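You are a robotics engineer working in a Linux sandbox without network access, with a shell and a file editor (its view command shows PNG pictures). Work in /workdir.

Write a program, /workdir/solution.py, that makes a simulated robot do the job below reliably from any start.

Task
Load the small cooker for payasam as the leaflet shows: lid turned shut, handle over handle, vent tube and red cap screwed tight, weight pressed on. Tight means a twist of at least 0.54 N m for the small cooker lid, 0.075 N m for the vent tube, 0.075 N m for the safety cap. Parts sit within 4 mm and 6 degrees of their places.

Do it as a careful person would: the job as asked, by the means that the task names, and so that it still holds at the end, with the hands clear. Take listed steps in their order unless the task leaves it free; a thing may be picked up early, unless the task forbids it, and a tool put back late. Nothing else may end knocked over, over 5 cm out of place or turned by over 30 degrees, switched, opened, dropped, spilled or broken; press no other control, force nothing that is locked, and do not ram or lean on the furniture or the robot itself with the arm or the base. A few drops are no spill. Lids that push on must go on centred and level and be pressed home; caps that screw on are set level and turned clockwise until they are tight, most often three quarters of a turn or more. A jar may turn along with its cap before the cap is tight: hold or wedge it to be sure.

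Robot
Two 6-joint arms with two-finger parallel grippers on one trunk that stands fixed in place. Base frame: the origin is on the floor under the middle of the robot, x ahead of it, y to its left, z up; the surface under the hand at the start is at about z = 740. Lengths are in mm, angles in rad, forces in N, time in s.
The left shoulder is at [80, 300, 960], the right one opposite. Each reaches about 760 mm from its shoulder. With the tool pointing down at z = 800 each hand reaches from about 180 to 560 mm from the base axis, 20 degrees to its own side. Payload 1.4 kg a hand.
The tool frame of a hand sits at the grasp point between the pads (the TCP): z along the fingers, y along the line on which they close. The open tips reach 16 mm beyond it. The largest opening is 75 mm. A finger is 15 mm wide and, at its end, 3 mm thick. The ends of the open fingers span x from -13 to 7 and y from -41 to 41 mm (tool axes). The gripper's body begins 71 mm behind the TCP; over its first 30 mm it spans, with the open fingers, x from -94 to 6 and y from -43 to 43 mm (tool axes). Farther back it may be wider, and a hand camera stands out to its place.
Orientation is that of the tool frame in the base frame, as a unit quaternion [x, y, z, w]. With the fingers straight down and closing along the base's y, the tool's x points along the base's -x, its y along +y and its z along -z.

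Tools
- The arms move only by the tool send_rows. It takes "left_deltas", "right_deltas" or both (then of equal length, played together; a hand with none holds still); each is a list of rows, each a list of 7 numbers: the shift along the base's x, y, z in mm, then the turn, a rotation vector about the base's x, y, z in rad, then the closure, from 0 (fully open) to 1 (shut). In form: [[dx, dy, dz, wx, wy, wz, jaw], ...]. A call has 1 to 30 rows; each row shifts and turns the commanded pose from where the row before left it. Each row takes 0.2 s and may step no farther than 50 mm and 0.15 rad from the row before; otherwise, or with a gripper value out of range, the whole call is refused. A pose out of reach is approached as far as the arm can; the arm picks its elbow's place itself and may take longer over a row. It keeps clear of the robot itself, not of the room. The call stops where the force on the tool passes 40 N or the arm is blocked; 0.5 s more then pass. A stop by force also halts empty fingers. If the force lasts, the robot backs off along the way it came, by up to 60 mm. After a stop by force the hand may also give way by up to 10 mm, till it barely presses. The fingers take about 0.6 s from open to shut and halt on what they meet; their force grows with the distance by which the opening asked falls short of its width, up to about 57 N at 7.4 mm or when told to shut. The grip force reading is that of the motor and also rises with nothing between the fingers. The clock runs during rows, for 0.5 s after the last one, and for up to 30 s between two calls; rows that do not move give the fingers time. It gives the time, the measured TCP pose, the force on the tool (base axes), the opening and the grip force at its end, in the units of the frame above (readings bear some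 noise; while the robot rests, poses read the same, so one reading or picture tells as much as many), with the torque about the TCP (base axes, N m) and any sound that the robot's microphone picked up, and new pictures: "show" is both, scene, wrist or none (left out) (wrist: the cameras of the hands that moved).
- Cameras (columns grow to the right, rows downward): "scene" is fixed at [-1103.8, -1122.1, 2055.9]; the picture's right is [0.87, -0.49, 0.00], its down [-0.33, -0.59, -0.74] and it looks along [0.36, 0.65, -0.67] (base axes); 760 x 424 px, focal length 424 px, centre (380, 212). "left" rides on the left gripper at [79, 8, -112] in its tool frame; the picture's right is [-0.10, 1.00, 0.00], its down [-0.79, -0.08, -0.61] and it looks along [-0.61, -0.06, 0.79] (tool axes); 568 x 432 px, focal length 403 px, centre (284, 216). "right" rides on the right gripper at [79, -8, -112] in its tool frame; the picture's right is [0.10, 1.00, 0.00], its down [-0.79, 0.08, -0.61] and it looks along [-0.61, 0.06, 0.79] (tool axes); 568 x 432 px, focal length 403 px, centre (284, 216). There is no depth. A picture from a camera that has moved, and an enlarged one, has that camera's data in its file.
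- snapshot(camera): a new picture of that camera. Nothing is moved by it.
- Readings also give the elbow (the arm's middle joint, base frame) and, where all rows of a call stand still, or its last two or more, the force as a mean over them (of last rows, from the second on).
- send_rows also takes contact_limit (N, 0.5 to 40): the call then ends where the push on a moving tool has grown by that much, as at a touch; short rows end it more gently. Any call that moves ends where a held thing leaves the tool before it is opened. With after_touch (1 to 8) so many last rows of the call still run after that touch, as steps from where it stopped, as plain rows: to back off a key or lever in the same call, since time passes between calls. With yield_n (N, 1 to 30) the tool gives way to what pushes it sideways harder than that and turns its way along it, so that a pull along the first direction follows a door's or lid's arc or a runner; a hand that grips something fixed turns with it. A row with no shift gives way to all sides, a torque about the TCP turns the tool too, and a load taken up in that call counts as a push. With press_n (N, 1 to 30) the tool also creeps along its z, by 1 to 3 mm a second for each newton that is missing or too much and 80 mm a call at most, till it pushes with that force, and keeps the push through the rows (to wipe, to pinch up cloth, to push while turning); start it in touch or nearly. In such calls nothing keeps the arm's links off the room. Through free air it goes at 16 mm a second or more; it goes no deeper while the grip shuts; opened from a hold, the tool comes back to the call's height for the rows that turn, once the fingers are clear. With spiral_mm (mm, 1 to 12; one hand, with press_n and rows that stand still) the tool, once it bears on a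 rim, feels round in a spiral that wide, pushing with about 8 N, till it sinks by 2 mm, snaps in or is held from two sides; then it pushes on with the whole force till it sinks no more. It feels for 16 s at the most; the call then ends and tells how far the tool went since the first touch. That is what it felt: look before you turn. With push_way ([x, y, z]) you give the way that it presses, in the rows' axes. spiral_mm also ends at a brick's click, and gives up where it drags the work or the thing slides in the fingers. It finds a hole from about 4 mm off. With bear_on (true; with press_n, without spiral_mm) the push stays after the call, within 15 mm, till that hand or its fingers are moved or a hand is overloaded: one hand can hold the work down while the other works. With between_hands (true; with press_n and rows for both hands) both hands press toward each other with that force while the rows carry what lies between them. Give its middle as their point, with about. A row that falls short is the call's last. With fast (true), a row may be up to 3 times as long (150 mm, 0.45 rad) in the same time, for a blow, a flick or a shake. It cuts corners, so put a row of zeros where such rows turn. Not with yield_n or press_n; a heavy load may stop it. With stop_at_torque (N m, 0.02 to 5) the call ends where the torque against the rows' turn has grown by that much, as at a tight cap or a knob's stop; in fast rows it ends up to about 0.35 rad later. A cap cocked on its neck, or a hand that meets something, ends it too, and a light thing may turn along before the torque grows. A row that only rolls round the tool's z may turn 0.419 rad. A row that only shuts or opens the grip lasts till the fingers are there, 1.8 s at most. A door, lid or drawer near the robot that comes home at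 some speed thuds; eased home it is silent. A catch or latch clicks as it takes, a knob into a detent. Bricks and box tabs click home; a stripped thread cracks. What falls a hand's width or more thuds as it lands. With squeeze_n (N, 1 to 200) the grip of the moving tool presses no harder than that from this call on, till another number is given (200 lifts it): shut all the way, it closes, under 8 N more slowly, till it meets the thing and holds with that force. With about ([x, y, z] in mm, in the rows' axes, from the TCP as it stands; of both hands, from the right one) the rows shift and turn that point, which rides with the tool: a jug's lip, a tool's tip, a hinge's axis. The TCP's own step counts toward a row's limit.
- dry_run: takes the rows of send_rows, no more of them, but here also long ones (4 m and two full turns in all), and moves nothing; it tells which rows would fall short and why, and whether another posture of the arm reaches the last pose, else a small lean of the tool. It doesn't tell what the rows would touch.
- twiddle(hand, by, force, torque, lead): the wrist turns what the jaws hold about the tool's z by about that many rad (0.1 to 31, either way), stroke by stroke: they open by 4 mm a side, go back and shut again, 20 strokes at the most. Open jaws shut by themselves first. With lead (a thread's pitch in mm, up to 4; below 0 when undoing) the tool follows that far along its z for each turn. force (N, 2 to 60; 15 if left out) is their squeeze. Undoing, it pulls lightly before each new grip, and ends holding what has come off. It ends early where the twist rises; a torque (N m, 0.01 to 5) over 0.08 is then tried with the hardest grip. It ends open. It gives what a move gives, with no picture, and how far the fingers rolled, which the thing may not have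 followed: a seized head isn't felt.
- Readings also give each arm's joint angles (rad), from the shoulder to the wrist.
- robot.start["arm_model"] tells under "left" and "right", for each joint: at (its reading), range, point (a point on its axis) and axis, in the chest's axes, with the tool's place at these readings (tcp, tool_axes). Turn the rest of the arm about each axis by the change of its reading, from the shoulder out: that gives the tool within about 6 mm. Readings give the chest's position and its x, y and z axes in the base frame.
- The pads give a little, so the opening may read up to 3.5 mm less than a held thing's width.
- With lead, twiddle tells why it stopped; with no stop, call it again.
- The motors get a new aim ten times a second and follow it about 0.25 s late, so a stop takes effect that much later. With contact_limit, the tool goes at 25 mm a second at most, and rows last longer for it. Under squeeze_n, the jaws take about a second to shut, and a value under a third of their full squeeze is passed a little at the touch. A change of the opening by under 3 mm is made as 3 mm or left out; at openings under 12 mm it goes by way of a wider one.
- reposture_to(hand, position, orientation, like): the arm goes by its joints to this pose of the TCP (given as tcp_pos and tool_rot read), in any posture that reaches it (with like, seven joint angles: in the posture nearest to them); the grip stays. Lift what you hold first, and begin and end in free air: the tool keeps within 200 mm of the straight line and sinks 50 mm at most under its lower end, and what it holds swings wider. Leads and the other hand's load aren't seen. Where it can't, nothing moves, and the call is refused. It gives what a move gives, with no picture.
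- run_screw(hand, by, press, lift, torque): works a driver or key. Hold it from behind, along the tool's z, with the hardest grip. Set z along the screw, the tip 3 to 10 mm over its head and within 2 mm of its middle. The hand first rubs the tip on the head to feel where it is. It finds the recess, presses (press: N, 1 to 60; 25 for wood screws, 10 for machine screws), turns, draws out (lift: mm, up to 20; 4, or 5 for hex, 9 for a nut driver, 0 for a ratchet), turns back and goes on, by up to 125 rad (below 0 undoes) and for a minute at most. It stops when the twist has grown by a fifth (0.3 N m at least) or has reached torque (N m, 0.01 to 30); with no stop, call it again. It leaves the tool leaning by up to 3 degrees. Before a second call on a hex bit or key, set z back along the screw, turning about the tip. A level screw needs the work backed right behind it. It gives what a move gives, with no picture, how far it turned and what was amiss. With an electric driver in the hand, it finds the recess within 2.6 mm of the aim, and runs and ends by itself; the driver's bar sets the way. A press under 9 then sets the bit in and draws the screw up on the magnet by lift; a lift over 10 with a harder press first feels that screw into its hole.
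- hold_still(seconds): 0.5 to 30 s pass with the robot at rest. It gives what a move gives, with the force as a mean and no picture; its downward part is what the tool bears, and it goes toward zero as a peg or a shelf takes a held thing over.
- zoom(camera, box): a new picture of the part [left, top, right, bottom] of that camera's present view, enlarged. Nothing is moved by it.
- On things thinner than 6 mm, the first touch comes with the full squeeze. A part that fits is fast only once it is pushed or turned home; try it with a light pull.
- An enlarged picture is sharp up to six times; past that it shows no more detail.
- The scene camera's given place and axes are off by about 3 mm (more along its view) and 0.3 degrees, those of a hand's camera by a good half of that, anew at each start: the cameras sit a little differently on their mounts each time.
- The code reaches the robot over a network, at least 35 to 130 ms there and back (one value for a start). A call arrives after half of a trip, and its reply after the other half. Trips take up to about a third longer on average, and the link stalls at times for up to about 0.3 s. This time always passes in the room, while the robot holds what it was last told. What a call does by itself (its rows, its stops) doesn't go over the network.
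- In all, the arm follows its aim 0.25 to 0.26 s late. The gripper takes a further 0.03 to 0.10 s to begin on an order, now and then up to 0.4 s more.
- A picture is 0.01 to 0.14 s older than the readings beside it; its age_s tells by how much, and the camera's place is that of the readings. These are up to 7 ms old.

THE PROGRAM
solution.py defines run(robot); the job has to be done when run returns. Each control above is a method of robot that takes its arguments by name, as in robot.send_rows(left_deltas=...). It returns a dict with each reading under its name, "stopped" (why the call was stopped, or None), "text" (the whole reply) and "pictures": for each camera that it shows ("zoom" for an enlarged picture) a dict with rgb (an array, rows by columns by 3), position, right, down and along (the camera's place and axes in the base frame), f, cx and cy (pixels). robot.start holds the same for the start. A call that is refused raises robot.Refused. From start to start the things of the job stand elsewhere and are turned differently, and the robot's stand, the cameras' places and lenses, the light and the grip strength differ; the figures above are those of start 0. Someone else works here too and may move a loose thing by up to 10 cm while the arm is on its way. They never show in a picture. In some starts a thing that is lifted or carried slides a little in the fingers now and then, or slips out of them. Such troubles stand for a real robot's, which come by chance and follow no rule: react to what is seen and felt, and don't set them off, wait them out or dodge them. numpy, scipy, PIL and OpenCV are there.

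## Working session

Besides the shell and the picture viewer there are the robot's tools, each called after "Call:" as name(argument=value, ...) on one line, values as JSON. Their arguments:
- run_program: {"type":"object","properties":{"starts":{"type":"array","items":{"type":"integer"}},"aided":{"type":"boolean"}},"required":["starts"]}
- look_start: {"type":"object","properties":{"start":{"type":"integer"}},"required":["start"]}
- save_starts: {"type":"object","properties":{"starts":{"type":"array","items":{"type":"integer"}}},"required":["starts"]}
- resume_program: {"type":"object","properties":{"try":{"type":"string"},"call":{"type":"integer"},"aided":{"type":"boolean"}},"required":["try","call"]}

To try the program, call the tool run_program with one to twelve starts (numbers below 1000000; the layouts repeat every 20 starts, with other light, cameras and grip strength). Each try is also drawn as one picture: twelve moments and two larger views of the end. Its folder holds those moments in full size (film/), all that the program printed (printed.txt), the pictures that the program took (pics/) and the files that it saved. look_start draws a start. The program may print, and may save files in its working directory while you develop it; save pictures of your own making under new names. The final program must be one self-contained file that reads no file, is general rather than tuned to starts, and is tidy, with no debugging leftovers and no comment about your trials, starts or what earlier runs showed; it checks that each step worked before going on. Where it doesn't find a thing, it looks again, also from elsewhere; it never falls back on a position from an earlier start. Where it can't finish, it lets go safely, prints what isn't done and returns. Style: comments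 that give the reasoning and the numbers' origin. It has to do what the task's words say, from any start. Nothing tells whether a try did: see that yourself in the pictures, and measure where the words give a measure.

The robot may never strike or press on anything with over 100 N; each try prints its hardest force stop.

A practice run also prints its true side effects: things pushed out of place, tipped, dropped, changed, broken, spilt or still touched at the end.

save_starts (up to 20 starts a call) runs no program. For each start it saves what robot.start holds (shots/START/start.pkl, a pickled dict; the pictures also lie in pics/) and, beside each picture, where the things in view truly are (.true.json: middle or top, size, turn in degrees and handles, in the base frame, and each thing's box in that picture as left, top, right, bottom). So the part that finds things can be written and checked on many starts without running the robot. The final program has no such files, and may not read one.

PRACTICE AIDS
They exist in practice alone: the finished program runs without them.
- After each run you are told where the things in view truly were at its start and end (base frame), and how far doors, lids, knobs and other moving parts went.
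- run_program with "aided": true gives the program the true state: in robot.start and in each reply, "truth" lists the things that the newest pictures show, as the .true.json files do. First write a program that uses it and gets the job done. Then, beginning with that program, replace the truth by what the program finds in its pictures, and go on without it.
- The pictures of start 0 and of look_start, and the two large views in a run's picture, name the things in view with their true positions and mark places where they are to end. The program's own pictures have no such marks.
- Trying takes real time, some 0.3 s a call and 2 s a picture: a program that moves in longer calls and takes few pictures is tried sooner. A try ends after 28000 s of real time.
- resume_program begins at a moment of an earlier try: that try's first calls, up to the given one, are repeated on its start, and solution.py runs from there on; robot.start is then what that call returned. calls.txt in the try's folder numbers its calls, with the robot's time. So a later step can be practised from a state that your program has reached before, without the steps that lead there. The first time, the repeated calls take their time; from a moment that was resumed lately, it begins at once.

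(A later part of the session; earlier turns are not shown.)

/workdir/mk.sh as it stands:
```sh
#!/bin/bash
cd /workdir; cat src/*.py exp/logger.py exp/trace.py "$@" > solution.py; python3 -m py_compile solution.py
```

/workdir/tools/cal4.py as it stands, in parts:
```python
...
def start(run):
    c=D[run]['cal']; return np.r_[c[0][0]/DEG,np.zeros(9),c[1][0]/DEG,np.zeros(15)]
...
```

```bash
cd /workdir && cat src/70_handling.py
```

```text
# ---------------------------------------------------------------- grasps

HOVER = 45.0       # from this far above a grasp the camera sees the part and the fingers touch nothing
FINGERTIP = 16.4
EMPTY = 0.4        # empty fingers shut to 0.0; the thinnest wall reads 0.8 or more


class Grasp:
    """A way to hold a part: the tool's pose G in the part's frame, and the width that the fingers close on.

    The hand may come askew by a turn about the place it grips; closing, it brings the part round.
    Where there is little to hold, it first aims deeper by press, so that the fingertips surely touch down.
    """

    def __init__(self, G, width, spare=21.0, squeeze=200, cost=0.0, skew=(0, 0, 0), press=0):
        self.G, self.width, self.opening, self.squeeze, self.cost = G, width, width + spare, squeeze, cost
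        self.approach, self.press = turned(G, skew, apply(G, UP * 12)), press

    @property
    def swept(self):
        """Points that the fingertips pass as they close. They must catch nothing else, such as a tray's rim."""
        points = np.vstack([hand_balls(opening)[:, :3] for opening in (self.width + 3, (self.width + self.opening) / 2)])
        return points[points[:, 2] > 8]


def tilted(tilt, point, beyond):
    """The tool, tilted about its closing axis (degrees), with its fingertips that far beyond a point."""
    return pose(Ry(-tilt * DEG) @ DOWN, point) @ at(0.5, 0, beyond - FINGERTIP)


def pinches(radius, top, depth, width, tilts):
    """Grasps on a round wall from either side, with the fingers' lowest corner depth below its top."""
    grasps = []
    for tilt, side in zip(*grid_of(tilts, (1, -1))):
        R = Ry(-tilt * DEG) @ DOWN
        finger = hand_balls(width)[:, :3] @ R.T
        x, _, z = finger[finger[:, 2].argmin()]
        grasps.append(Grasp(pose(R, (3 - x, side * radius, top - depth - z)), width, cost=tilt / 200))
    return grasps


def handle_grasps(places, height):
    """Grasps across a handle. Those with the camera facing the pot come first."""
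    return [Grasp(pose(Rz(turn), (x, 0, height)) @ tilted(tilt, (0, 0, 0), 5.5), 30.0, cost=abs(tilt) / 100 + 0.2 * (turn == 0))
            for x, turn, tilt in zip(*grid_of(places, (0, np.pi), (-30, -15, 0, 10, 20, 30, 42)))]


def stud_grasps():
    """Grasps on the lid's middle stud, which is 22 mm from its centre of mass. From its handle the lid would swing down."""
    return [Grasp(pose(Rz(turn), UP * (BOSS_TOP + 7)) @ tilted(tilt, (0.05 * tilt, 0, 0), 6 - 0.08 * tilt), 7.8, 10,
                  cost=tilt / 60 + 0.2 * abs(np.cos(turn)), press=3)
            for turn, tilt in zip(*grid_of(np.arange(0, 360, 15) * DEG, (0, 12, 24, 35)))]


def top_grasps(part, tilts=(0, 10, 20, 30), spare=16, offsets=(0,)):
    """Grasps on a small part from above, with the fingertips 2.5 mm over its underside.

    An offset draws the fingers' broad side back, for a part that stands close to something.
    """
    return [Grasp(tilted(tilt, (-offset, 0, 8.5), 6 - 0.05 * abs(tilt)), 2 * part.radius, spare, 20, abs(tilt) / 60 + offset / 10)
            for tilt, offset in zip(*grid_of(tilts, offsets))]


def side_grasps(part, height):
    """Grasps on a lying small part: across it at a height along its axis, or on its two ends."""
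    grasps = []
    for beyond, skew in zip(*grid_of((7.4, 4.0, 1.5), (0, 15, -15, 28, -28))):
        options = dict(spare=14 + 0.5 * abs(skew), squeeze=25, cost=abs(skew) / 40 + ((7.4 - beyond) / 8) ** 2)
        grasps += [Grasp(tilted(angle * side, (0, 0, height), beyond), 2 * part.radius, skew=(skew * DEG, 0, 0), **options)
                   for angle, side in zip(*grid_of(np.arange(45, 136, 7.5), (1, -1)))]
        for side in (1, -1):
            G = pose(Rx(side * np.pi / 2), UP * part.height / 2) @ tilted(0, (0, 0, 0), beyond)
            grasps.append(Grasp(G, part.height, skew=(0, skew * DEG, 0), **options))
    return grasps


def fingertips(way):
    """Tool poses, and their costs, at which the shut fingers stand on the origin and just reach it along way."""
    yaw, tilt, lean = grid_of(np.arange(0, 360, 15), (0, 10, 18, 26), (-16, -8, 0, 8, 16))
    R = Rz(yaw * DEG) @ Ry(-tilt * DEG) @ DOWN @ Rx(lean * DEG)
    points = hand_balls(0)[:, :3] @ R.swapaxes(1, 2)
    lowest = points[..., 2].min(1, keepdims=True)
    points = np.where(points[..., 2:] < lowest[..., None] + 7, points, np.nan)
    aside = np.cross(UP, way)
    foot = np.nanmax(points @ way, 1, keepdims=True) * way + np.nanmean(points @ aside, 1, keepdims=True) * aside + lowest * UP
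    return pose(R, -foot), (tilt + np.abs(lean)) / 200


class Plan:
    """Which hand takes a part with which grasp, and the tool's poses at the pick and at the place."""

    def __init__(self, part, hand, grasp, pick, place, good):
        self.part, self.hand, self.grasp, self.pick, self.place, self.good = part, hand, grasp, pick, place, good
        self.G = grasp.G  # how the part really hangs in the fingers, once that has been seen

    @property
    def load(self):
        return apply(inv(self.G), self.part.corners)


def best_descent(hand, poses, rise, things, need, ample, costs, **grip):
    """The best of the tool poses to come straight down to from rise above, and how good it is."""
    good = np.full(len(poses), -np.inf)
    sensible = (poses[:, 2, 2] < -0.6) & (np.abs(poses[:, 2, 1]) < 0.45)
    if sensible.any():
        ways = np.stack([raised(poses[sensible], height) for height in np.linspace(0, rise, 2 + int(rise / 60))], 1)
        good[sensible] = merit(hand, ways, things, need, ample, **grip)
    good = good - costs
    return poses[good.argmax()], good.max()


def lower(hand, goal):
    """Comes down gently on goal unless something is in the way, and gives how far from it the tool ends.

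    It goes in stages, each of which corrects the one before while the joints keep their sense of turning.
    Their friction can hold the tool up, or pass for a touch of 10 N, so a stage that fails gets a firmer try.
    """
    for height, step in (22, 8), (10, 4), (4, 3), (0, 2):
        stage = raised(goal, height)
        if hand.tool[2, 3] > stage[2, 3] + 3 or height == 0:
            if all(hand.move(stage, step, contact_limit=limit) or hand.tool[2, 3] > stage[2, 3] + 4 for limit in (10, 18)):
                break
    return norm(gap(hand.tool, goal)[0])


# ---------------------------------------------------------------- picking and placing

class Handler:
    """Takes parts up and sets them down."""

    def __init__(self, table):
        self.table, self.rig = table, table.rig
        self.held = None       # the plan whose part is in the hand
        self.failed = []       # tool poses at which a grasp has failed

    def plan(self, part, grasps, targets, rise=HOVER, need=0.5, riders=()):
        """The best plan to take a part to one of its target poses, or None.

        targets(hand, grasp) gives a stack of poses for the part and their costs. The hand comes down
        there from rise above and keeps need mm off all other things.
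        """
        things, picks, best = self.table.things(part, *riders), [], None
        own = [thing.body for thing in (part, *riders)] if part.handled else []
        for hand in self.rig.hands:
            for grasp in grasps:
                poses = part.T @ (at()[None] if part.handled else SPIN) @ grasp.approach
                tried = sum(np.abs((poses - T)[:, :3] * [20, 20, 20, 1]).max((1, 2)) < 8 for T in self.failed)
                costs = grasp.cost + 2.5 * tried
                if part.small:  # the fingers have to close level with the table
                    costs = costs + 4 * np.abs(poses[:, 2, 1])
                grip = dict(opening=grasp.opening, load=None if part.handled else grasp.swept)
                pick, good = best_descent(hand, poses, HOVER, things + own, 0.5, 4 if part.small else 8, costs, **grip)
                picks.append((pick, good, hand, grasp))
        for pick, good, hand, grasp in sorted(picks, key=lambda option: -option[1]):
            if good == -np.inf or (best and good + 2 <= best.good):
                break
            poses, costs = targets(hand, grasp)
            place, also = best_descent(hand, poses @ grasp.G, rise, things, need, need + 10, costs, opening=grasp.width + 8)
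            if good + 2 * also > (best.good if best else -np.inf):
                best = Plan(part, hand, grasp, pick, place, good + 2 * also)
        return best

    def reach_for(self, plan):
        """Goes to the grasp and closes the fingers. It comes down only when two looks in a row agree."""
        hand, part = plan.hand, plan.part
        self.table.park(self.rig.other(hand))
        hand.open_to(plan.grasp.opening)
        self.failed.append(plan.pick)
        self.table.go(hand, raised(plan.pick, HOVER))
        relative, last = inv(part.T) @ plan.pick, None
        for _ in range(4):
            # On the cooker the lid's handle stands against the dark robot, so its body has to do.
            if not self.table.measure(part, hand.look(), 6.0 if last is None else 3.0, aslant=part in self.table.loaded):
                break
            plan.pick = part.T @ relative
            if last is not None and norm(plan.pick[:3, 3] - last) < 2.0:
                self.close_on(plan)
                self.failed.pop()
                return
            last = plan.pick[:3, 3]
            hand.move(raised(plan.pick, 24), 10)
            hand.settle(raised(plan.pick, 24), 1.0, 2)
        raise Trouble(f"the {part.name} is not where it was")

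    def close_on(self, plan):
        hand, part, grasp = plan.hand, plan.part, plan.grasp
        if lower(hand, plan.pick) > 4:
            raise Trouble(f"the fingers met something beside the {part.name}")
        if grasp.press:
            hand.sink(grasp.press)
        if not max(EMPTY, grasp.width - 5) < hand.grip(grasp.squeeze) < grasp.width + 4:
            raise Trouble(f"the fingers did not close on the {part.name} as they should")

    def lift(self, plan, height):
        """Lifts the part that the fingers have closed on."""
        self.held, self.table.carried, from_table = plan, plan.part, plan.part not in self.table.loaded
        self.table.unload(plan.part)
        plan.hand.move(raised(plan.pick, height), 8)
        self.check_grip()
        if not plan.part.small:
            self.regard(plan.hand.look(), needed=from_table)

    def fetch(self, plan):
        self.reach_for(plan)
        self.lift(plan, HOVER)

    def check_grip(self):
        if self.held.hand.width < max(EMPTY, self.held.grasp.width - 6):
            raise Trouble(f"the {self.held.part.name} slipped out of the fingers")

    def regard(self, view, needed=True):
        """Notes how the held part hangs: it droops from a pinch, and may have slid."""
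        plan, part, tips, fits = self.held, self.held.part, apply(view.tool, UP * 12), []
        for shift, turn in ((1.5, 3), (4, 7)) if part.small else ((3, 5), (1.5, 6), (7, 12)):
            turns = (turn, turn, 0.6 * turn * (not part.small))
            fits.append(fit_part(part, view, view.tool @ inv(plan.G), [shift] * 3, turns, tips, hidden_by([self.table.cooker])))
            if borne_out(fits[-1], 0.65):
                break
        found = max(fits, key=lambda found: found.support)
        if borne_out(found):
            part.T, plan.G = found.T, inv(found.T) @ view.tool
        elif needed:
            raise Trouble(f"the {part.name} does not hang in the fingers as it should")

    def carry(self, hand, goal):
        """Takes a hand, with the part that it may hold, to a tool pose. A pan has to stay level on the way."""
        if self.held is None:
            return self.table.go(hand, goal)
        part = self.held.part
        self.table.go(hand, goal, [part], self.held.load, self.held.G[2, :3] if part.face in ("yellow", "brown") else None)
        self.check_grip()

    def peek(self, hand, near):
        """Measures the cooker from a posture like the tool pose near, so that the arm errs alike in both.

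        Right over the cooker the camera would look past it. So the hand stands back and aside
        until the cooker shows beside the fingers and their load. Under 0.4 of its rim is too little to go by.
        """
        table, cooker, load = self.table, self.table.cooker, self.held.load if self.held else None
        view = View(hand, hand.whole)  # only its geometry is used
        free = view.free.copy()
        if self.held:
            ahead = load[apply(inv(hand.mount), load)[:, 2] > 20]
            cv2.fillPoly(free, [cv2.convexHull(np.round(view.project(apply(view.tool, ahead))).astype(np.int32))], 0)
        back, side, up, yaw = grid_of(np.arange(0, 201, 40.0), np.arange(-150, 151, 50.0), (0, 45, 90),
                                      np.arange(-60, 61, 20) * DEG)
        facing = bearing(near[:3, :3] @ hand.mount[:3, 2])
        poses = pose(Rz(yaw) @ near[:3, :3], near[:3, 3] + np.stack([-back, side, up], 1) @ Rz(facing).T)
        rim = apply(cooker.T, ring(87, COOKER_RIM, 12)[:, 0])
        share = sample(free, view.project(apply(view.tool @ inv(poses), rim))).mean(1)
        change = np.abs(hand.joints_for(poses) - hand.joints_for(near))[:, :5].sum(1)
        good = np.interp(share, (0, 0.4, 0.8), (-3.2, 1.2, 2.4)) - 0.4 * change - norm(poses[:, :3, 3] - near[:3, 3]) / 500
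        if self.held:  # should the part slip, it is to fall well within the table's edge
            good -= np.clip(2 - inside(table.top, (poses @ inv(self.held.G))[:, :3, 3]) / 45, 0, 3)
        best = np.argsort(-good)[:200]
        good = good[best] + 0.5 * merit(hand, poses[best, None], table.things(table.carried), 12, 25, load=load)
        if good.max() == -np.inf:
            raise Trouble("the hand finds no place to look at the cooker from")
        self.carry(hand, poses[best[good.argmax()]])
        view = hand.look()
        if self.held:
            self.regard(view)
        if not table.measure(cooker, view, aslant=True):
            raise Trouble("the cooker is not where it was")

    def set_down(self, goal, slack=8.5):
        """Lowers the held part to a tool pose and lets go."""
        hand, part, grasp = self.held.hand, self.held.part, self.held.grasp
        short = lower(hand, raised(goal, -1.0))
        self.check_grip()
        if short > slack:
            raise Trouble(f"the {part.name} met something on its way down")
        self.release(goal @ inv(grasp.G))

    def release(self, T):
        """Lets go of the held part, which then stands at the pose T."""
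        hand, part = self.held.hand, self.held.part
        hand.open_to(hand.width + (16 if part.small or part.handled else 6))
        part.T, self.held, self.table.carried = T, None, None

    def rise(self, hand, height=HOVER):
        """Draws the fingers straight up, slowly at first."""
        heights = np.array([4, 8, 12, 16, *np.linspace(27, height, int(height / 15)), height])
        hand.follow(hand.within_reach(raised(hand.tool, heights[:, None])))

    def free_spot(self, hand, part):
        """A level place with room round it that the hand can reach, and how good it is, in mm.

        It lies as nearly as may be 370 mm from the shoulder that is nearest to the cooker: there that arm is most agile.
        """
        table, places = self.table, MAP[::5, ::5].reshape(-1, 3)
        places = places[(np.abs(table.off_trays(places)) > part.radius + 20) & (inside(table.top, places) > part.radius + 30)]
        places = places + UP * table.floor(places)[:, None]
        others = table.things(part, *table.furniture) + FIXTURES[1:]
        room = np.min([distance(thing.solids, thing.T, places + UP * z) for thing in others for z in (10, 95)], 0) - part.radius
        own = SHOULDER[hand.side]
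        away = places - (own if part.handled else min(SHOULDER.values(), key=lambda point: norm(point - table.cooker.place)))
        good = (np.minimum(room, 110) - 1000 * (room < 15) - np.abs(norm(away[:, :2]) - 370) - 0.1 * np.abs(away[:, 1])
                - 3 * np.maximum(norm((places - own)[:, :2]) - 500, 0))
        return places[good.argmax()], good.max()

    def shift(self, plan):
        """Carries out a plan that ends on the table."""
        if plan is None:
            raise Trouble("no hand can take the part where it lies")
        part = plan.part
        self.fetch(plan)
        self.carry(plan.hand, raised(plan.place, HOVER))
        self.set_down(plan.place)
        if part.small and part.T[2, 2] > 0.9:
            part.T = pose(p=[*part.place[:2], self.table.floor(part.place)])
        self.rise(plan.hand)

    def bring_closer(self, part, grasps, yaw=None):
        """Sets a part that lies awkwardly down again at a better place, turned toward yaw if that is given."""
        targets, others = {}, self.table.things(part, *self.table.furniture) + FIXTURES[1:]
        for hand in self.rig.hands:
            spot, good = self.free_spot(hand, part)
            poses = pose(p=spot) @ SPIN
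            room = np.min([distance(thing.solids, thing.T, apply(poses, part.corners)).min(1) for thing in others], 0)
            turn = 0 if yaw is None else np.abs(wrap(bearing(poses[:, :3, 0]) - yaw))
            targets[hand] = poses, np.where(room > 10, 0.5 * turn + (110 - good) / 200, np.inf)
        self.shift(self.plan(part, grasps, lambda hand, grasp: targets[hand]))

    def stand_up(self, part, height):
        """Turns a lying part upright, or failing that lays it down so that it can be stood up next.

        The hand can tilt by some 45 degrees, once at the pick and once at the place. The part may be
        let go leaning by up to 20 degrees: it would topple only beyond 40.
        """
        spots = {hand: self.free_spot(hand, part)[0] for hand in self.rig.hands}
        leans = np.array([0, 7, 14, 20])

        def upright(hand, grasp):
            side = np.sign(grasp.G[0, 2])
            leaning = [turned(at(), [0, side * lean * DEG, 0], np.array([side * part.radius, 0, 0])) for lean in leans]
            return np.concatenate([pose(p=spots[hand]) @ SPIN @ T for T in leaning]), np.repeat(leans / 60, len(SPIN))

        grasps = side_grasps(part, height)
        square = [grasp for grasp in grasps if grasp.width < part.height and grasp.cost < 0.6 and grasp.G[2, 2] < -0.3]
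        plan = self.plan(part, square, upright, 30)
        if plan is None:
            now, spot = part.T, spots[min(self.rig.hands, key=lambda hand: norm(part.place - SHOULDER[hand.side]))]
            poses, costs = [], []
            for yaw in np.arange(0, 360, 40) * DEG:
                part.T = pose(Rz(yaw) @ Ry(np.pi / 2), spot + UP * part.radius) @ at(z=-part.height / 2)
                then = self.plan(part, square, upright, 30)
                poses.extend(part.T @ SPIN)
                costs.extend([-0.3 * then.good if then else 3.0] * len(SPIN))
            part.T, poses, costs = now, np.array(poses), 1 + np.array(costs)
            plan = self.plan(part, grasps, lambda hand, grasp: (poses, costs + 4 * np.abs((poses @ grasp.G)[:, 2, 1])), 30)
        self.shift(plan)

    def let_go(self):
        """After trouble: puts back what is still held, and takes the hands up and away."""
        plan = self.held
        if plan and plan.hand.width > EMPTY:
            self.clear_off(plan.hand)
            self.carry(plan.hand, raised(plan.pick, HOVER))
            self.set_down(plan.pick, slack=HOVER)
            plan.part.T = plan.pick @ inv(plan.grasp.G)
        elif plan:  # it has fallen, and is first sought beneath the hand
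            was, now = plan.pick @ inv(plan.grasp.G), plan.hand.tool @ inv(plan.G)
            plan.part.T = pose(Rz(bearing(now[:3, 1]) - bearing(was[:3, 1])) @ was[:3, :3], [*now[:2, 3], was[2, 3]])
        self.held = self.table.carried = None
        for hand in self.rig.hands:
            if hand.jaw == 1:
                hand.open_to(hand.width + 8)
            self.clear_off(hand)

    def clear_off(self, hand):
        """Lifts a hand straight up until it is free of everything."""
        way = np.array([hand.tool, *hand.within_reach(raised(hand.tool, np.arange(8, 180, 8.0)[:, None]))])
        free = clearance(hand, way, self.table.things(self.table.carried), load=self.held.load if self.held else None) > 20
        hand.follow(way[1:free.argmax() + 1 if free.any() else None])
```

```bash
cd /workdir && cat src/20_arm.py
```

```text
# ---------------------------------------------------------------- the arms

# Link lengths and joint ranges as robot.start["arm_model"] gives them. The six angles are
# counted alike for both arms: yaw, shoulder, elbow, wrist pitch, wrist swing, roll.
SHOULDER = {"left": np.array([60.0, 300.0, 960.0]), "right": np.array([60.0, -300.0, 960.0])}
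UPPER_ARM, FOREARM, WRIST, ELBOW_ZERO = 264.0, 252.3, 73.9, 0.240
WRIST_IN_TOOL = np.array([-44.0, 0.0, -166.4])
Q_MIN = np.array([-2.58, -1.535, 0.035, -1.535, -1.535, -2.059])
Q_MAX = np.array([2.58, 2.059, 3.054, 1.535, 1.535, 2.059])
FULL_OPENING = 75.0


def links(side, q):
    """Places of the elbow, the wrist's pitch joint and the wrist's centre."""
    yaw, shoulder, elbow, wrist = np.moveaxis(q[..., :4, None], -2, 0)
    out = heading(yaw[..., 0])
    points = [SHOULDER[side] + 20 * out]
    for length, lean in (UPPER_ARM, shoulder), (FOREARM, shoulder + elbow - ELBOW_ZERO), (WRIST, shoulder + elbow + wrist):
        points.append(points[-1] + length * (np.sin(lean) * out + np.cos(lean) * UP))
    return points[1:]


def forward(side, q):
    """Tool pose at the joint angles q."""
    R = Rz(q[..., 0]) @ Ry(q[..., 1:4].sum(-1) - np.pi) @ Rx(q[..., 4]) @ Rz(q[..., 5]) @ DOWN
    return pose(R, links(side, q)[2] - R @ WRIST_IN_TOOL)


def inverse(side, T):
    """Joint angles for a tool pose. Beyond the reach the elbow angle comes out negative."""
    wrist = T[..., :3, :3] @ WRIST_IN_TOOL + T[..., :3, 3] - SHOULDER[side]
    yaw = bearing(wrist)
    M = Rz(-yaw) @ T[..., :3, :3]
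    side_swing = np.arcsin(np.clip(M[..., 1, 2], -1, 1))
    pitch = np.arctan2(-M[..., 0, 2], -M[..., 2, 2])
    roll = bearing((Rx(-side_swing) @ Ry(-pitch) @ M @ DOWN)[..., 0])
    out = norm(wrist[..., :2]) + WRIST * np.sin(pitch) - 20
    up = wrist[..., 2] + WRIST * np.cos(pitch)
    cosine = (out ** 2 + up ** 2 - UPPER_ARM ** 2 - FOREARM ** 2) / (2 * UPPER_ARM * FOREARM)
    bend = np.arccos(np.clip(cosine, -1, 1))
    shoulder = np.arctan2(out, up) - np.arctan2(FOREARM * np.sin(bend), UPPER_ARM + FOREARM * np.cos(bend))
    elbow = bend + ELBOW_ZERO
    return np.stack([yaw, shoulder, np.where(cosine < 0.99, elbow, -cosine),
                     pitch + np.pi - shoulder - elbow, side_swing, roll], -1)


def sag(q):
    """How far shoulder and wrist give under the arm's own weight (fitted to camera poses)."""
    give, pitch = np.zeros_like(q), np.sin(q[..., 1:4].sum(-1))
    reach = UPPER_ARM * np.sin(q[..., 1]) + FOREARM * np.sin(q[..., 1] + q[..., 2] - ELBOW_ZERO) + WRIST * pitch
    give[..., 1], give[..., 3], give[..., 4] = 0.67 * reach / 400, 0.84 * pitch, -0.76 * np.sin(q[..., 4])
    return give * DEG


def camera_mount(side):
    """The hand camera's nominal pose in the tool frame (from the task's figures)."""
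    s = 1 if side == "left" else -1
    u, _, v = np.linalg.svd([[-0.097 * s, -0.7872, -0.609], [0.9953, -0.077 * s, -0.0595 * s],
                             [0, -0.6118, 0.791]])
    return pose(u @ v, [79, 8 * s, -112.3])


class Hand:
    """One arm. Its callers deal in true poses; the errors of the readings are undone here."""

    def __init__(self, rig, side):
        self.rig, self.side = rig, side
        self.offsets = np.zeros(6)   # true joint angles less those read
        self.stand = np.eye(4)       # how the whole arm is tilted and shifted against its readings
        self.drift = 0.0             # the share of that in height which was found after the calibration
        self.mount = camera_mount(side)
        self.jaw = 0.0
        self.whole = None            # the newest picture that is not enlarged

    def read(self, name):
        return np.array(self.rig.reply[f"{self.side}_{name}"], float)

    @property
    def width(self):
        return float(self.read("gripper_width"))

    @property
    def force(self):
        return self.read("contact_force")

    @property
    def read_pose(self):
        return pose(Rotation.from_quat(self.read("tool_rot")).as_matrix(), self.read("tcp_pos"))

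    @property
    def joints(self):
        return inverse(self.side, self.read_pose)

    @property
    def tool(self):
        return self.tool_at(self.joints)

    def tool_at(self, q):
        return self.stand @ forward(self.side, q + self.offsets + sag(q))

    def correct_height(self, error):
        """Takes note that the tool is that much lower than reckoned. In all that is never over 7 mm."""
        change = np.clip(self.drift - error, -7, 7) - self.drift
        self.drift, self.stand = self.drift + change, raised(self.stand, change)

    def joints_for(self, T):
        q = inverse(self.side, inv(self.stand) @ T) - self.offsets
        return q - sag(q)

    def margin(self, T):
        """Least distance (rad) of a joint from its stop at the pose T; negative if out of reach.

        A nearly straight elbow is as bad as a stop, so 125 mm of reach in hand count as one radian.
        """
        q = self.joints_for(T)
        in_hand = (UPPER_ARM + FOREARM) * (1 - np.cos((q[..., 2] - ELBOW_ZERO) / 2))
        return np.minimum(np.minimum(q - Q_MIN, Q_MAX - q).min(-1), in_hand / 125)

    def within_reach(self, way):
        """The poses of a way up to the first that is out of reach."""
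        return way[np.minimum.accumulate(self.margin(way)) > 0]

    def rows(self, path):
        """Rows that lead from the present readings through the true poses of path.

        They add to the robot's last aim, so each call makes up for what friction left over from the one before.
        """
        rows, last = [], self.read_pose
        for q in map(self.joints_for, path):
            if q[2] < 0:
                raise Trouble(f"the {self.side} hand would have to go beyond its reach")
            for step in line(last, forward(self.side, q), 48.0, 0.145):
                rows.append([*np.concatenate(gap(last, step)).tolist(), self.jaw])
                last = step
        return rows

    def send(self, rows, **options):
        """Plays rows; gives the reason why they were cut short, or None."""
        for k in range(0, len(rows), 30):
            reply = self.rig.call("send_rows", **{self.side + "_deltas": rows[k:k + 30]}, **options)
            if reply["stopped"] or "out of reach" in reply["text"]:
                return reply["stopped"] or "out of reach"
        return None

    def rest(self, rows=1):
        return [[0.0] * 6 + [self.jaw]] * rows

    def follow(self, path, **options):
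        return self.send(self.rows(path), **options)

    def move(self, T, step=30.0, **options):
        """A straight move. A last row at rest lets the lagging arm arrive before it is read."""
        return self.follow([*line(self.tool, T, step), T], **options)

    def settle(self, T, within=0.6, tries=3):
        """Friction leaves the arm a millimetre or two off its aim: nudge it until it reads right."""
        for _ in range(tries):
            d, w = gap(self.tool, T)
            if norm(d) < within and norm(w) < within * DEG:
                break
            self.move(T)
        return norm(gap(self.tool, T)[0])

    def sink(self, depth):
        """Lowers the aim by depth, whatever is in the way, and gives how far the tool has followed."""
        before, count = self.tool[2, 3], int(abs(depth) / 2) + 1
        self.send([[0, 0, -depth / count, 0, 0, 0, self.jaw]] * count + self.rest())
        return before - self.tool[2, 3]

    def slide(self, way, **options):
        """Shifts the aim by a short way. Correcting that by the readings would wind the soft arm up, and it would overshoot."""
        self.send(self.rest(3) + [[*(way / 6).tolist(), 0, 0, 0, self.jaw]] * 6 + self.rest(2), **options)

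    def open_to(self, width):
        self.jaw = float(np.clip(1 - width / FULL_OPENING, 0, 1))
        self.send(self.rest())

    def grip(self, force=200):
        self.jaw = 1.0
        self.send(self.rest(3), squeeze_n=force)
        return self.width

    def look(self):
        """A picture after a row at rest, so that the arm has stopped creeping and the readings go with it."""
        self.send(self.rest(), show="wrist")
        self.whole = self.rig.reply["pictures"][self.side]
        return View(self, self.whole)

    def zoom(self, centre, radius):
        """An enlarged view of a ball in space; six times is as far as the detail goes."""
        local = apply(inv(self.tool @ self.mount), centre)
        whole = self.whole
        rows, columns = whole["rgb"].shape[:2]
        half = np.clip(whole["f"] * radius / local[2], rows / 12, rows / 2) * np.array([columns / rows, 1])
        middle = np.clip(whole["f"] * local[:2] / local[2] + [whole["cx"], whole["cy"]], half, [columns, rows] - half)
        box = [int(round(v)) for v in (*(middle - half), *(middle + half))]
        return View(self, self.rig.robot.zoom(camera=self.side, box=box)["pictures"]["zoom"])


class Rig:
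    """The robot with its newest readings."""

    def __init__(self, robot):
        self.robot, self.reply = robot, robot.start
        self.left, self.right = Hand(self, "left"), Hand(self, "right")
        self.hands = (self.left, self.right)

    def call(self, control, **arguments):
        self.reply = getattr(self.robot, control)(**arguments)
        return self.reply

    def other(self, hand):
        return self.right if hand is self.left else self.left
```

```bash
cd /workdir && ls runs/077_start250 runs/077_start233; cat runs/077_start250/printed.txt; wc -l runs/077_start250/calls.txt; tail -60 runs/077_start250/calls.txt | cut -c1-260
```

```text
runs/077_start233:
calls.txt
film.png
printed.txt
solution.py

runs/077_start250:
calls.txt
film.png
printed.txt
solution.py
Trouble: the right hand was stopped on its way (stopped in row 11 (right hand): the held thing left the tool; the commanded pose is now the measured one).
Trouble: the fingers met something beside the vent tube.
Trouble: the fingers met something beside the vent tube.
Trouble: the fingers met something beside the vent tube.
Trouble: the fingers met something beside the vent tube.
Trouble: the fingers met something beside the vent tube.
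Not done: screw on the vent tube; screw on the red cap; press on the weight; take the hands clear.
661 runs/077_start250/calls.txt
602 1287.5 s send_rows
603 1290.9 s send_rows
604 1291.7 s send_rows
605 1294.8 s send_rows
606 1299.2 s send_rows
607 1303.2 s send_rows
608 1303.9 s send_rows
609 1304.1 s zoom
610 1309.7 s send_rows
611 1314.0 s send_rows
612 1314.8 s send_rows
613 1314.9 s zoom
614 1319.2 s send_rows
615 1324.4 s send_rows
616 1325.1 s send_rows
617 1325.2 s zoom
618 1326.6 s send_rows
619 1333.2 s send_rows
620 1335.9 s send_rows
621 1336.7 s send_rows
622 1337.1 s zoom
623 1338.2 s send_rows
624 1344.8 s send_rows
625 1348.8 s send_rows
626 1349.6 s send_rows
627 1349.7 s zoom
628 1355.2 s send_rows
629 1361.9 s send_rows
630 1365.0 s send_rows
631 1365.8 s send_rows
632 1365.9 s zoom
633 1367.3 s send_rows
634 1368.3 s send_rows
635 1369.1 s send_rows
636 1369.2 s zoom
637 1371.0 s send_rows
638 1372.4 s send_rows
639 1373.9 s send_rows
640 1375.1 s send_rows
641 1376.1 s send_rows
642 1381.5 s send_rows
643 1382.3 s send_rows
644 1382.7 s zoom
645 1383.8 s send_rows
646 1389.0 s send_rows
647 1389.8 s send_rows
648 1389.8 s zoom
649 1395.5 s send_rows
650 1400.6 s send_rows
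651 1401.4 s send_rows
652 1401.5 s zoom
653 1402.9 s send_rows
654 1403.8 s send_rows
655 1404.8 s send_rows
656 1405.6 s send_rows
657 1405.7 s zoom
658 1407.5 s send_rows
659 1409.2 s send_rows
660 1410.6 s send_rows
661 1411.8 s send_rows
```

```bash
cd /workdir && ./mk.sh exp/m3.py && cat exp/m3.py exp/logger.py exp/trace.py && cat last.sh
```

```text
wrapf(Hand,'sink',lambda r,h,d:say(' sink',d,round(r,1),h.force))
wrapf(Job,'see_lid',lambda r,s:say('see_lid',r,f'apart{wrap(s.lid.yaw-s.cooker.yaw)/DEG:.1f}',tell('lid'),tell('cooker')))
wrapf(Job,'squeeze_handles',lambda r,s,l:say('squeeze',l,r))
wrapf(Job,'twist',lambda r,s,h,p,a:say('twist',p.name,round(a/DEG),'M',r,tell(p.name)))
wrapf(Job,'on_post',lambda r,s,p,v:say('on_post',p.name,r,tell(p.name),tell('cooker')))
@traced
def run(R):
    J=begin(R)
    steps=[(p.name,J.load,p) for p in J.layers]+[('lid',J.close_lid),('vent tube',J.screw_on,J.vent),('red cap',J.screw_on,J.cap),('weight',J.press_on,J.weight)]
    for name,*step in steps:
        if name in [p.name for p in J.table.loaded] or name in globals().get('SKIP',()): continue
        if not attempt(J,*step): print('GAVE UP',name); return
        checkpoint(name)
        if name==globals().get('UNTIL'): break
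    J.table.park(*J.rig.hands)
wrapf(Job,'see_handles',lambda r,s,h:say('see_handles',f'lid{s.lid.yaw/DEG:.1f} apart{s.apart/DEG:.1f}',tell('lid'),tell('cooker')))


import pickle, time as _time
class Logged:
    """dev only: records every call"""
    def __init__(s, robot):
        s._r=robot; s.start=robot.start; s.Refused=robot.Refused; s.log=[]; s.f=open('log.txt','w'); s.truth={}
        s.note_truth(robot.start)
    def note_truth(s,r):
        for t in r.get('truth') or []: s.truth[t['name']]=t
    def __getattr__(s,n):
        def call(**kw):
            r=getattr(s._r,n)(**kw); s.note_truth(r)
            s.log.append((n,kw,r))
            extra=[l for l in r['text'].split('\n') if not l.startswith(('left_','right_','chest','time','left joints','right joints')) and 'its own' not in l]
            h='left' if 'left_deltas' in kw or kw.get('hand')=='left' else 'right'
            if n not in('zoom','snapshot'):
                s.f.write(f"{len(s.log)} t{r.get('time')} {n} {h} {({k:(len(v) if k.endswith('deltas') else v) for k,v in kw.items()})} p{r.get(h+'_tcp_pos')} F{r.get(h+'_contact_force')} M{r.get(h+'_ft_torque')} w{r.get(h+'_gripper_width')} g{r.get(h+'_gripper_force')} {r['stopped'] or ''} {' | '.join(extra)}\n")
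            else: s.f.write(f"{len(s.log)} {n} {kw}\n")
            s.f.flush(); return r
        return call
    def say(s,*a): s.f.write('# '+' '.join(str(x) for x in a)+'\n'); s.f.flush()
    def save(s,extra=None): pickle.dump((s.start,s.log,extra),open('log.pkl','wb'))
np.set_printoptions(suppress=True,precision=2,linewidth=200)


import traceback, inspect as _inspect
TN={'cooker':'small cooker','grid':'cooker grid','dal pan':'dal pan','jaggery pan':'jaggery pan','pan cover':'pan cover','gasket':'rubber gasket','lid':'small cooker lid','vent tube':'vent tube','red cap':'safety cap','weight':'whistle weight'}
DEV={}
def tplace(name):
    t=DEV['R'].truth.get(TN[name])
    if t is None: return None
    c=np.array(t['centre'],float)
    return c-{'cooker':42.7,'lid':48}.get(name,0)*heading(t['yaw']*DEG)-UP*(t['size'][2]/2 if name not in('vent tube','red cap','weight') else 0)
def say(*a): DEV['R'].say(len(DEV['R'].log),*a)
def tell(name,rel=True):
    p=tplace(name)
    if p is None: return ''
    t=DEV['R'].truth[TN[name]]; c=tplace('cooker')
    return f"TRUE{p-(c if rel and name!='cooker' else 0)} y{t['yaw']:.0f} t{t['tilt']}"
def wrapf(owner,name,after):
    f=owner[name] if isinstance(owner,dict) else getattr(owner,name)
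    def g(*a,**k):
        r=f(*a,**k); after(r,*a,**k); return r
    if isinstance(owner,dict): owner[name]=g
    else: setattr(owner,name,g)
def who(shape):
    return next((p.name for p in DEV['J'].table.parts if shape in(p.shape,p.slim)),{'holes':'grid'}.get(shape.__qualname__.split('.')[0],shape.__name__))
def after_fit(r,shape,views,guess,*a,**k):
    caller=_inspect.stack()[2].function
    k=2
    while caller in('g','<lambda>','<genexpr>','fit_part','fit_turned','<dictcomp>','<listcomp>'): k+=1; caller=_inspect.stack()[k].function
    if caller in('find_large','calibrate_mount','find_small') or r.support<.3 and 'covered' in str(shape): return
    n=who(shape); e=''
    if n in TN and tplace(n) is not None:
        p=next(p for p in DEV['J'].table.parts if p.name==n); e=f"err{(apply(r.T,UP*p.height/2) if p.small else r.place)-tplace(n)}"
    say(' fit',caller,n,views[0].hand.side[0],f's{r.support:.2f} n{r.count} d{r.place-guess[:3,3]} tilt{angle_between(r.T[:3,2],UP)/DEG:.1f}',e)
    DEV['fits'].append((len(DEV['R'].log),n,r.T,guess,views[0].camera,r.support))
wrapf(globals(),'fit',after_fit)
wrapf(globals(),'fit_holes',lambda r,v,g,*a:after_fit(r,holes,[v],g))
def holes(): pass
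wrapf(globals(),'find_small',lambda r,part,*a:say(' small',part.name,*((f's{r.support:.2f} n{r.count} tilt{angle_between(r.T[:3,2],UP)/DEG:.0f}','err',None if tplace(part.name) is None else apply(r.T,UP*part.height/2)-tplace(part.name)) if r else ())))
wrapf(globals(),'find_large',lambda r,part,*a:say(' large',part.name,r and f's{r.support:.2f} err{None if tplace(part.name) is None else r.place-tplace(part.name)}'))
wrapf(globals(),'calibrate',lambda r,*a:say('calib',round(r[1],2)))
wrapf(globals(),'lower',lambda r,h,*a:say(' lower',round(r,1),h.force))
wrapf(Hand,'grip',lambda r,h,*a:say(' grip',r,h.force))
wrapf(Handler,'plan',lambda r,s,part,*a,**k:say('plan',part.name,r and f'{r.hand.side} {r.good:.2f} pick{r.pick[:3,3].round()} z{r.pick[:3,2]} place{r.place[:3,3].round()} z{r.place[:3,2]} w{r.grasp.width}'))
wrapf(Job,'inspect',lambda r,s,part,*a:say('inspect',part.name,r,*((part.place-s.cooker.place,tell(part.name)) if r else ())))
_Tinit=Trouble.__init__
def _ti(s,*a): _Tinit(s,*a); say('TROUBLE',*a)
Trouble.__init__=_ti
_Jinit=Job.__init__
def _ji(s,robot): _Jinit(s,robot); DEV['J']=s
Job.__init__=_ji
def state_of(J):
    t=J.table
    return dict(cal=[(h.offsets,h.stand,h.mount,h.drift,h.jaw) for h in J.rig.hands],T=[p.T for p in t.parts],loaded=[p.name for p in t.loaded],trays=t.trays,top=t.top,
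        leaflet=t.leaflet and (t.leaflet.solids[0].low,t.leaflet.solids[0].high,t.leaflet.T))
def checkpoint(name):
    DEV['cp'][name]=(len(DEV['R'].log),pickle.dumps(state_of(DEV['J']))); say('CHECKPOINT',name)
def begin(R):
    J=Job(R); t=J.table
    if 'STATE' not in globals():
        attempt(J,t.survey); checkpoint('survey'); return J
    s=pickle.loads(STATE)
    for h,c in zip(J.rig.hands,s['cal']): h.offsets,h.stand,h.mount,h.drift,h.jaw=c; h.look()
    for p,T in zip(t.parts,s['T']): p.T=T
    t.loaded=[p for n in s['loaded'] for p in t.parts if p.name==n]; t.trays=s['trays']; t.top=s['top']
    t.furniture=[Thing("tray", TRAY_SOLIDS, pose(Rz(yaw), (x, y, TABLE))) for x, y, yaw in t.trays]
    if s['leaflet']: t.leaflet=Thing('leaflet',[Box(*np.array(s['leaflet'][:2]).T)],s['leaflet'][2])
    return J
def traced(main):
    def run(robot):
        R=DEV['R']=Logged(robot); DEV['fits']=[]; DEV['cp']={}
        try: main(R)
        except Exception as e:
            R.say('CRASH',traceback.format_exc().replace('\n','\n# ')); print('CRASH',repr(e)[:150])
        J=DEV['J']; R.save(dict(fits=DEV['fits'],cp=DEV['cp'],cal=[[h.offsets,h.stand,h.mount] for h in J.rig.hands]))
    return run
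wrapf(Job,'nudge',lambda r,s,p,w,l:say('nudged',p.name,w[:2],f'lag{l:.1f}',tell(p.name)))
wrapf(Job,'rides',lambda r,s,p:say('see_tilt',r,f'a{angle_between(s.table.latest[0]-p.middle,UP)/DEG:.0f} est{angle_between(p.T[:3,2],UP)/DEG:.1f}',p.T[:2,2],p.place-s.cooker.place,tell(p.name)))
wrapf(Job,'take_out',lambda r,s,p:say('take_out',tell(p.part.name),tell('dal pan')))
#!/bin/bash
# last.sh RUN [from] [count] [width]
cd /workdir; grep '^#' runs/$1/log.txt | sed 's/  */ /g; s/\[ /[/g; s/ \]/]/g; s/^# //' | awk -v a=${2:-0} '$1+0>=a || $1!~/^[0-9]/' | head -${3:-80} | cut -c1-${4:-150}
```

Call:
run_program(starts=[250,233], aided=true)

```text
start 250: the program ran to its end; ended at 1531 s after 730 calls; force stops 0; side effects: none; picture: runs/078_start250/film.png
truly, at the start (base frame, mm): small cooker middle [403.0, -184.0, 801.0], turned 179.0 degrees; cooker grid middle [533.0, 13.0, 753.0], turned 89.0 degrees; dal pan middle [360.0, -365.0, 762.0], turned 90.0 degrees; jaggery pan middle [510.0, -365.0, 762.0], turned 90.0 degrees; pan cover middle [373.0, 17.0, 757.0], turned 89.0 degrees; rubber gasket middle [435.0, -605.0, 749.0], turned 90.0 degrees; small cooker lid middle [458.0, 212.0, 769.0], turned -91.0 degrees; vent tube middle [607.0, -310.0, 750.0], turned -49.0 degrees; safety cap middle [322.0, -577.0, 751.0], turned -7.0 degrees; whistle weight middle [361.0, -454.0, 756.0], turned 5.0 degrees; green tray middle [435.0, -505.0, 746.0], turned -90.0 degrees; green tray middle [456.0, 155.0, 746.0], turned -91.0 degrees
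truly, at the end (base frame, mm): small cooker middle [340.0, -93.0, 801.0], turned 100.0 degrees; small cooker lid middle [340.0, -88.0, 877.0], turned 99.0 degrees; vent tube middle [348.0, -135.0, 909.0], turned -75.0 degrees; safety cap middle [356.0, -186.0, 901.0], turned 90.0 degrees; whistle weight middle [348.0, -135.0, 929.0], turned -23.0 degrees; green tray middle [435.0, -505.0, 746.0], turned -90.0 degrees; green tray middle [457.0, 155.0, 746.0], turned -91.0 degrees

start 233: the program ran to its end; ended at 1665 s after 804 calls; force stops 0; side effects: none; picture: runs/078_start233/film.png
truly, at the start (base frame, mm): small cooker middle [411.0, -81.0, 801.0], turned 177.0 degrees; cooker grid middle [461.0, 107.0, 753.0], turned 85.0 degrees; dal pan middle [310.0, -265.0, 762.0], turned 90.0 degrees; jaggery pan middle [460.0, -265.0, 762.0], turned 90.0 degrees; pan cover middle [302.0, 120.0, 757.0], turned 85.0 degrees; rubber gasket middle [400.0, -507.0, 749.0], turned 96.0 degrees; small cooker lid middle [398.0, 310.0, 769.0], turned -95.0 degrees; vent tube middle [508.0, -378.0, 754.0], turned 140.0 degrees; safety cap middle [304.0, -385.0, 751.0], turned 111.0 degrees; whistle weight middle [214.0, -351.0, 752.0], turned 118.0 degrees; green tray middle [393.0, 253.0, 746.0], turned -95.0 degrees; green tray middle [385.0, -405.0, 746.0], turned -90.0 degrees
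truly, at the end (base frame, mm): small cooker middle [322.0, -31.0, 801.0], turned 121.0 degrees; small cooker lid middle [320.0, -26.0, 877.0], turned 121.0 degrees; vent tube middle [344.0, -68.0, 909.0], turned -170.0 degrees; safety cap middle [371.0, -112.0, 901.0], turned -137.0 degrees; whistle weight middle [344.0, -68.0, 929.0], turned -112.0 degrees; green tray middle [385.0, -405.0, 746.0], turned -90.0 degrees; green tray middle [393.0, 253.0, 746.0], turned -95.0 degrees
```

```bash
cd /workdir && grep -E "TROUBLE|CHECKPOINT" runs/078_start250/log.txt | cut -c1-170; echo; grep -E "TROUBLE|CHECKPOINT" runs/078_start233/log.txt | cut -c1-170; echo; cat runs/077_start233/printed.txt; diff <(cut -d' ' -f1,2,4 runs/077_start250/calls.txt) <(cut -d' ' -f1,2,4 runs/078_start250/calls.txt) | head -8;  wc -l runs/077_start233/calls.txt
```

```text
# 52 CHECKPOINT survey
# 139 CHECKPOINT grid
# 179 CHECKPOINT dal pan
# 219 CHECKPOINT jaggery pan
# 254 CHECKPOINT pan cover
# 290 CHECKPOINT gasket
# 364 CHECKPOINT lid
# 511 CHECKPOINT vent tube
# 664 CHECKPOINT red cap
# 729 CHECKPOINT weight

# 52 CHECKPOINT survey
# 108 CHECKPOINT grid
# 173 CHECKPOINT dal pan
# 362 CHECKPOINT jaggery pan
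# 403 CHECKPOINT pan cover
# 437 CHECKPOINT gasket
# 511 CHECKPOINT lid
# 624 CHECKPOINT vent tube
# 713 CHECKPOINT red cap
# 803 CHECKPOINT weight

Trouble: the lid is not where it was.
Trouble: the red cap is no longer on its stud.
Trouble: the red cap is no longer on its stud.
Trouble: the red cap is no longer on its stud.
Trouble: the red cap is no longer on its stud.
Done.
3c3
< 3 7.0 send_rows
---
> 3 6.9 send_rows
8c8
< 8 18.9 send_rows
---
> 8 18.8 send_rows
847 runs/077_start233/calls.txt
```

View /workdir/runs/077_start250/film.png

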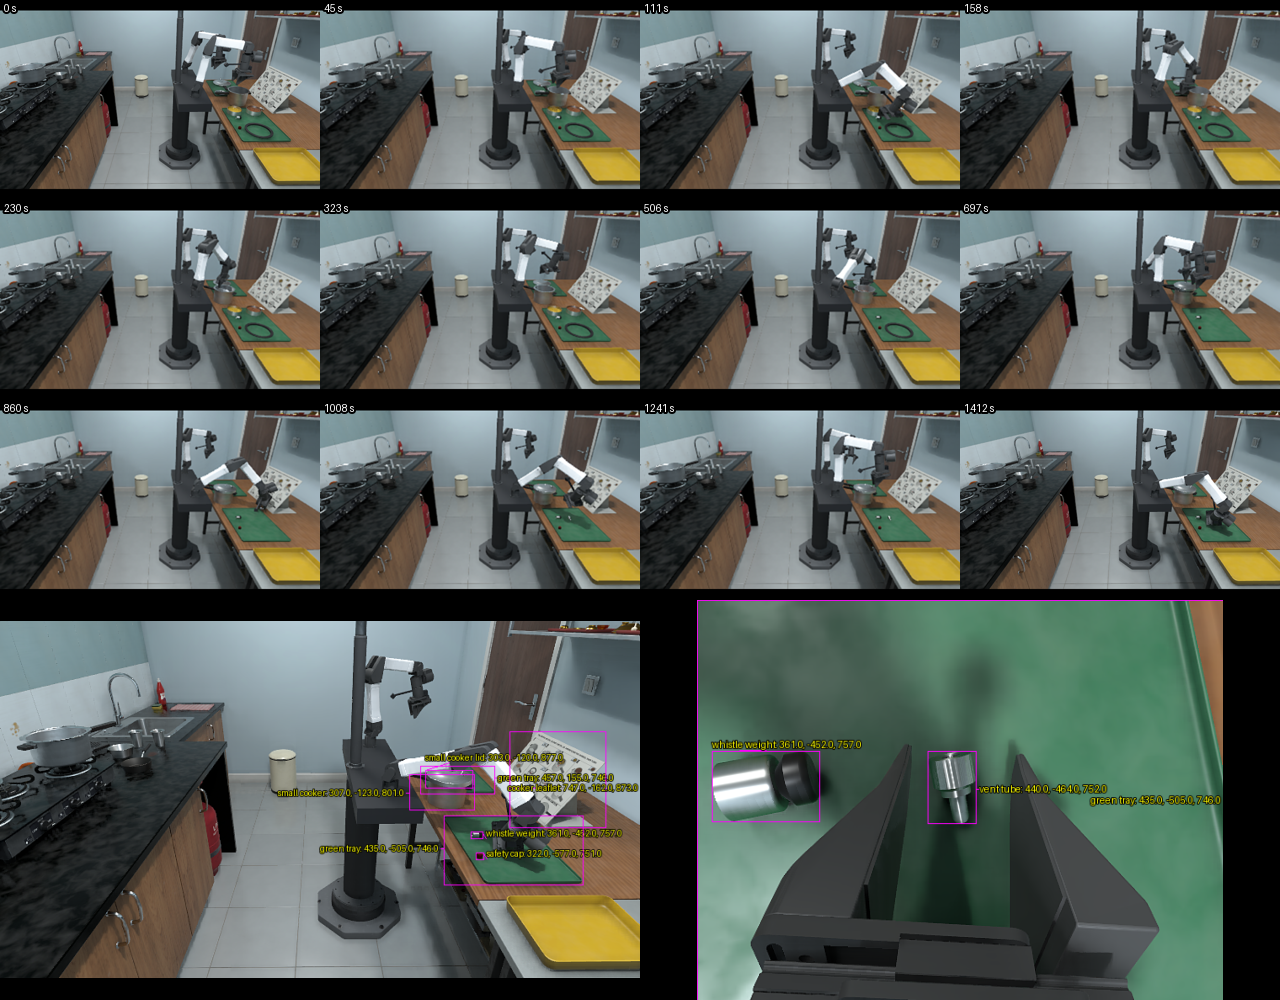

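```bash
cd /workdir && cat > exp/probe250.py <<'EOF'
import numpy as np
def show(r):
    print(r['right_tcp_pos'], r['right_tool_rot'], 'F', r['right_contact_force'], 'w', r['right_gripper_width'], r['right_joint angles'] if 'right_joint angles' in r else '', r['stopped'])
def run(robot):
    print(robot.start['text'][:1500])
    print([ (t['name'],t['centre'],t['yaw'],t.get('tilt')) for t in robot.start.get('truth') or [] if t['name'] in ('vent tube','whistle weight')])
    r=robot.start
    jaw=1-r['right_gripper_width']/75
    r=robot.send_rows(right_deltas=[[0,0,0,0,0,0,jaw]]*2,show='wrist'); show(r)
    print([ (t['name'],t['centre'],t['yaw'],t.get('tilt')) for t in r.get('truth') or [] if t['name'] in ('vent tube','whistle weight')])
    for k in range(12):
        r=robot.send_rows(right_deltas=[[0,0,-1.5,0,0,0,jaw],[0,0,0,0,0,0,jaw]]); show(r)
    r=robot.send_rows(right_deltas=[[0,0,0,0,0,0,jaw]]*2,show='wrist'); show(r)
EOF
cp exp/probe250.py solution.py
```

```text
(no output)
```

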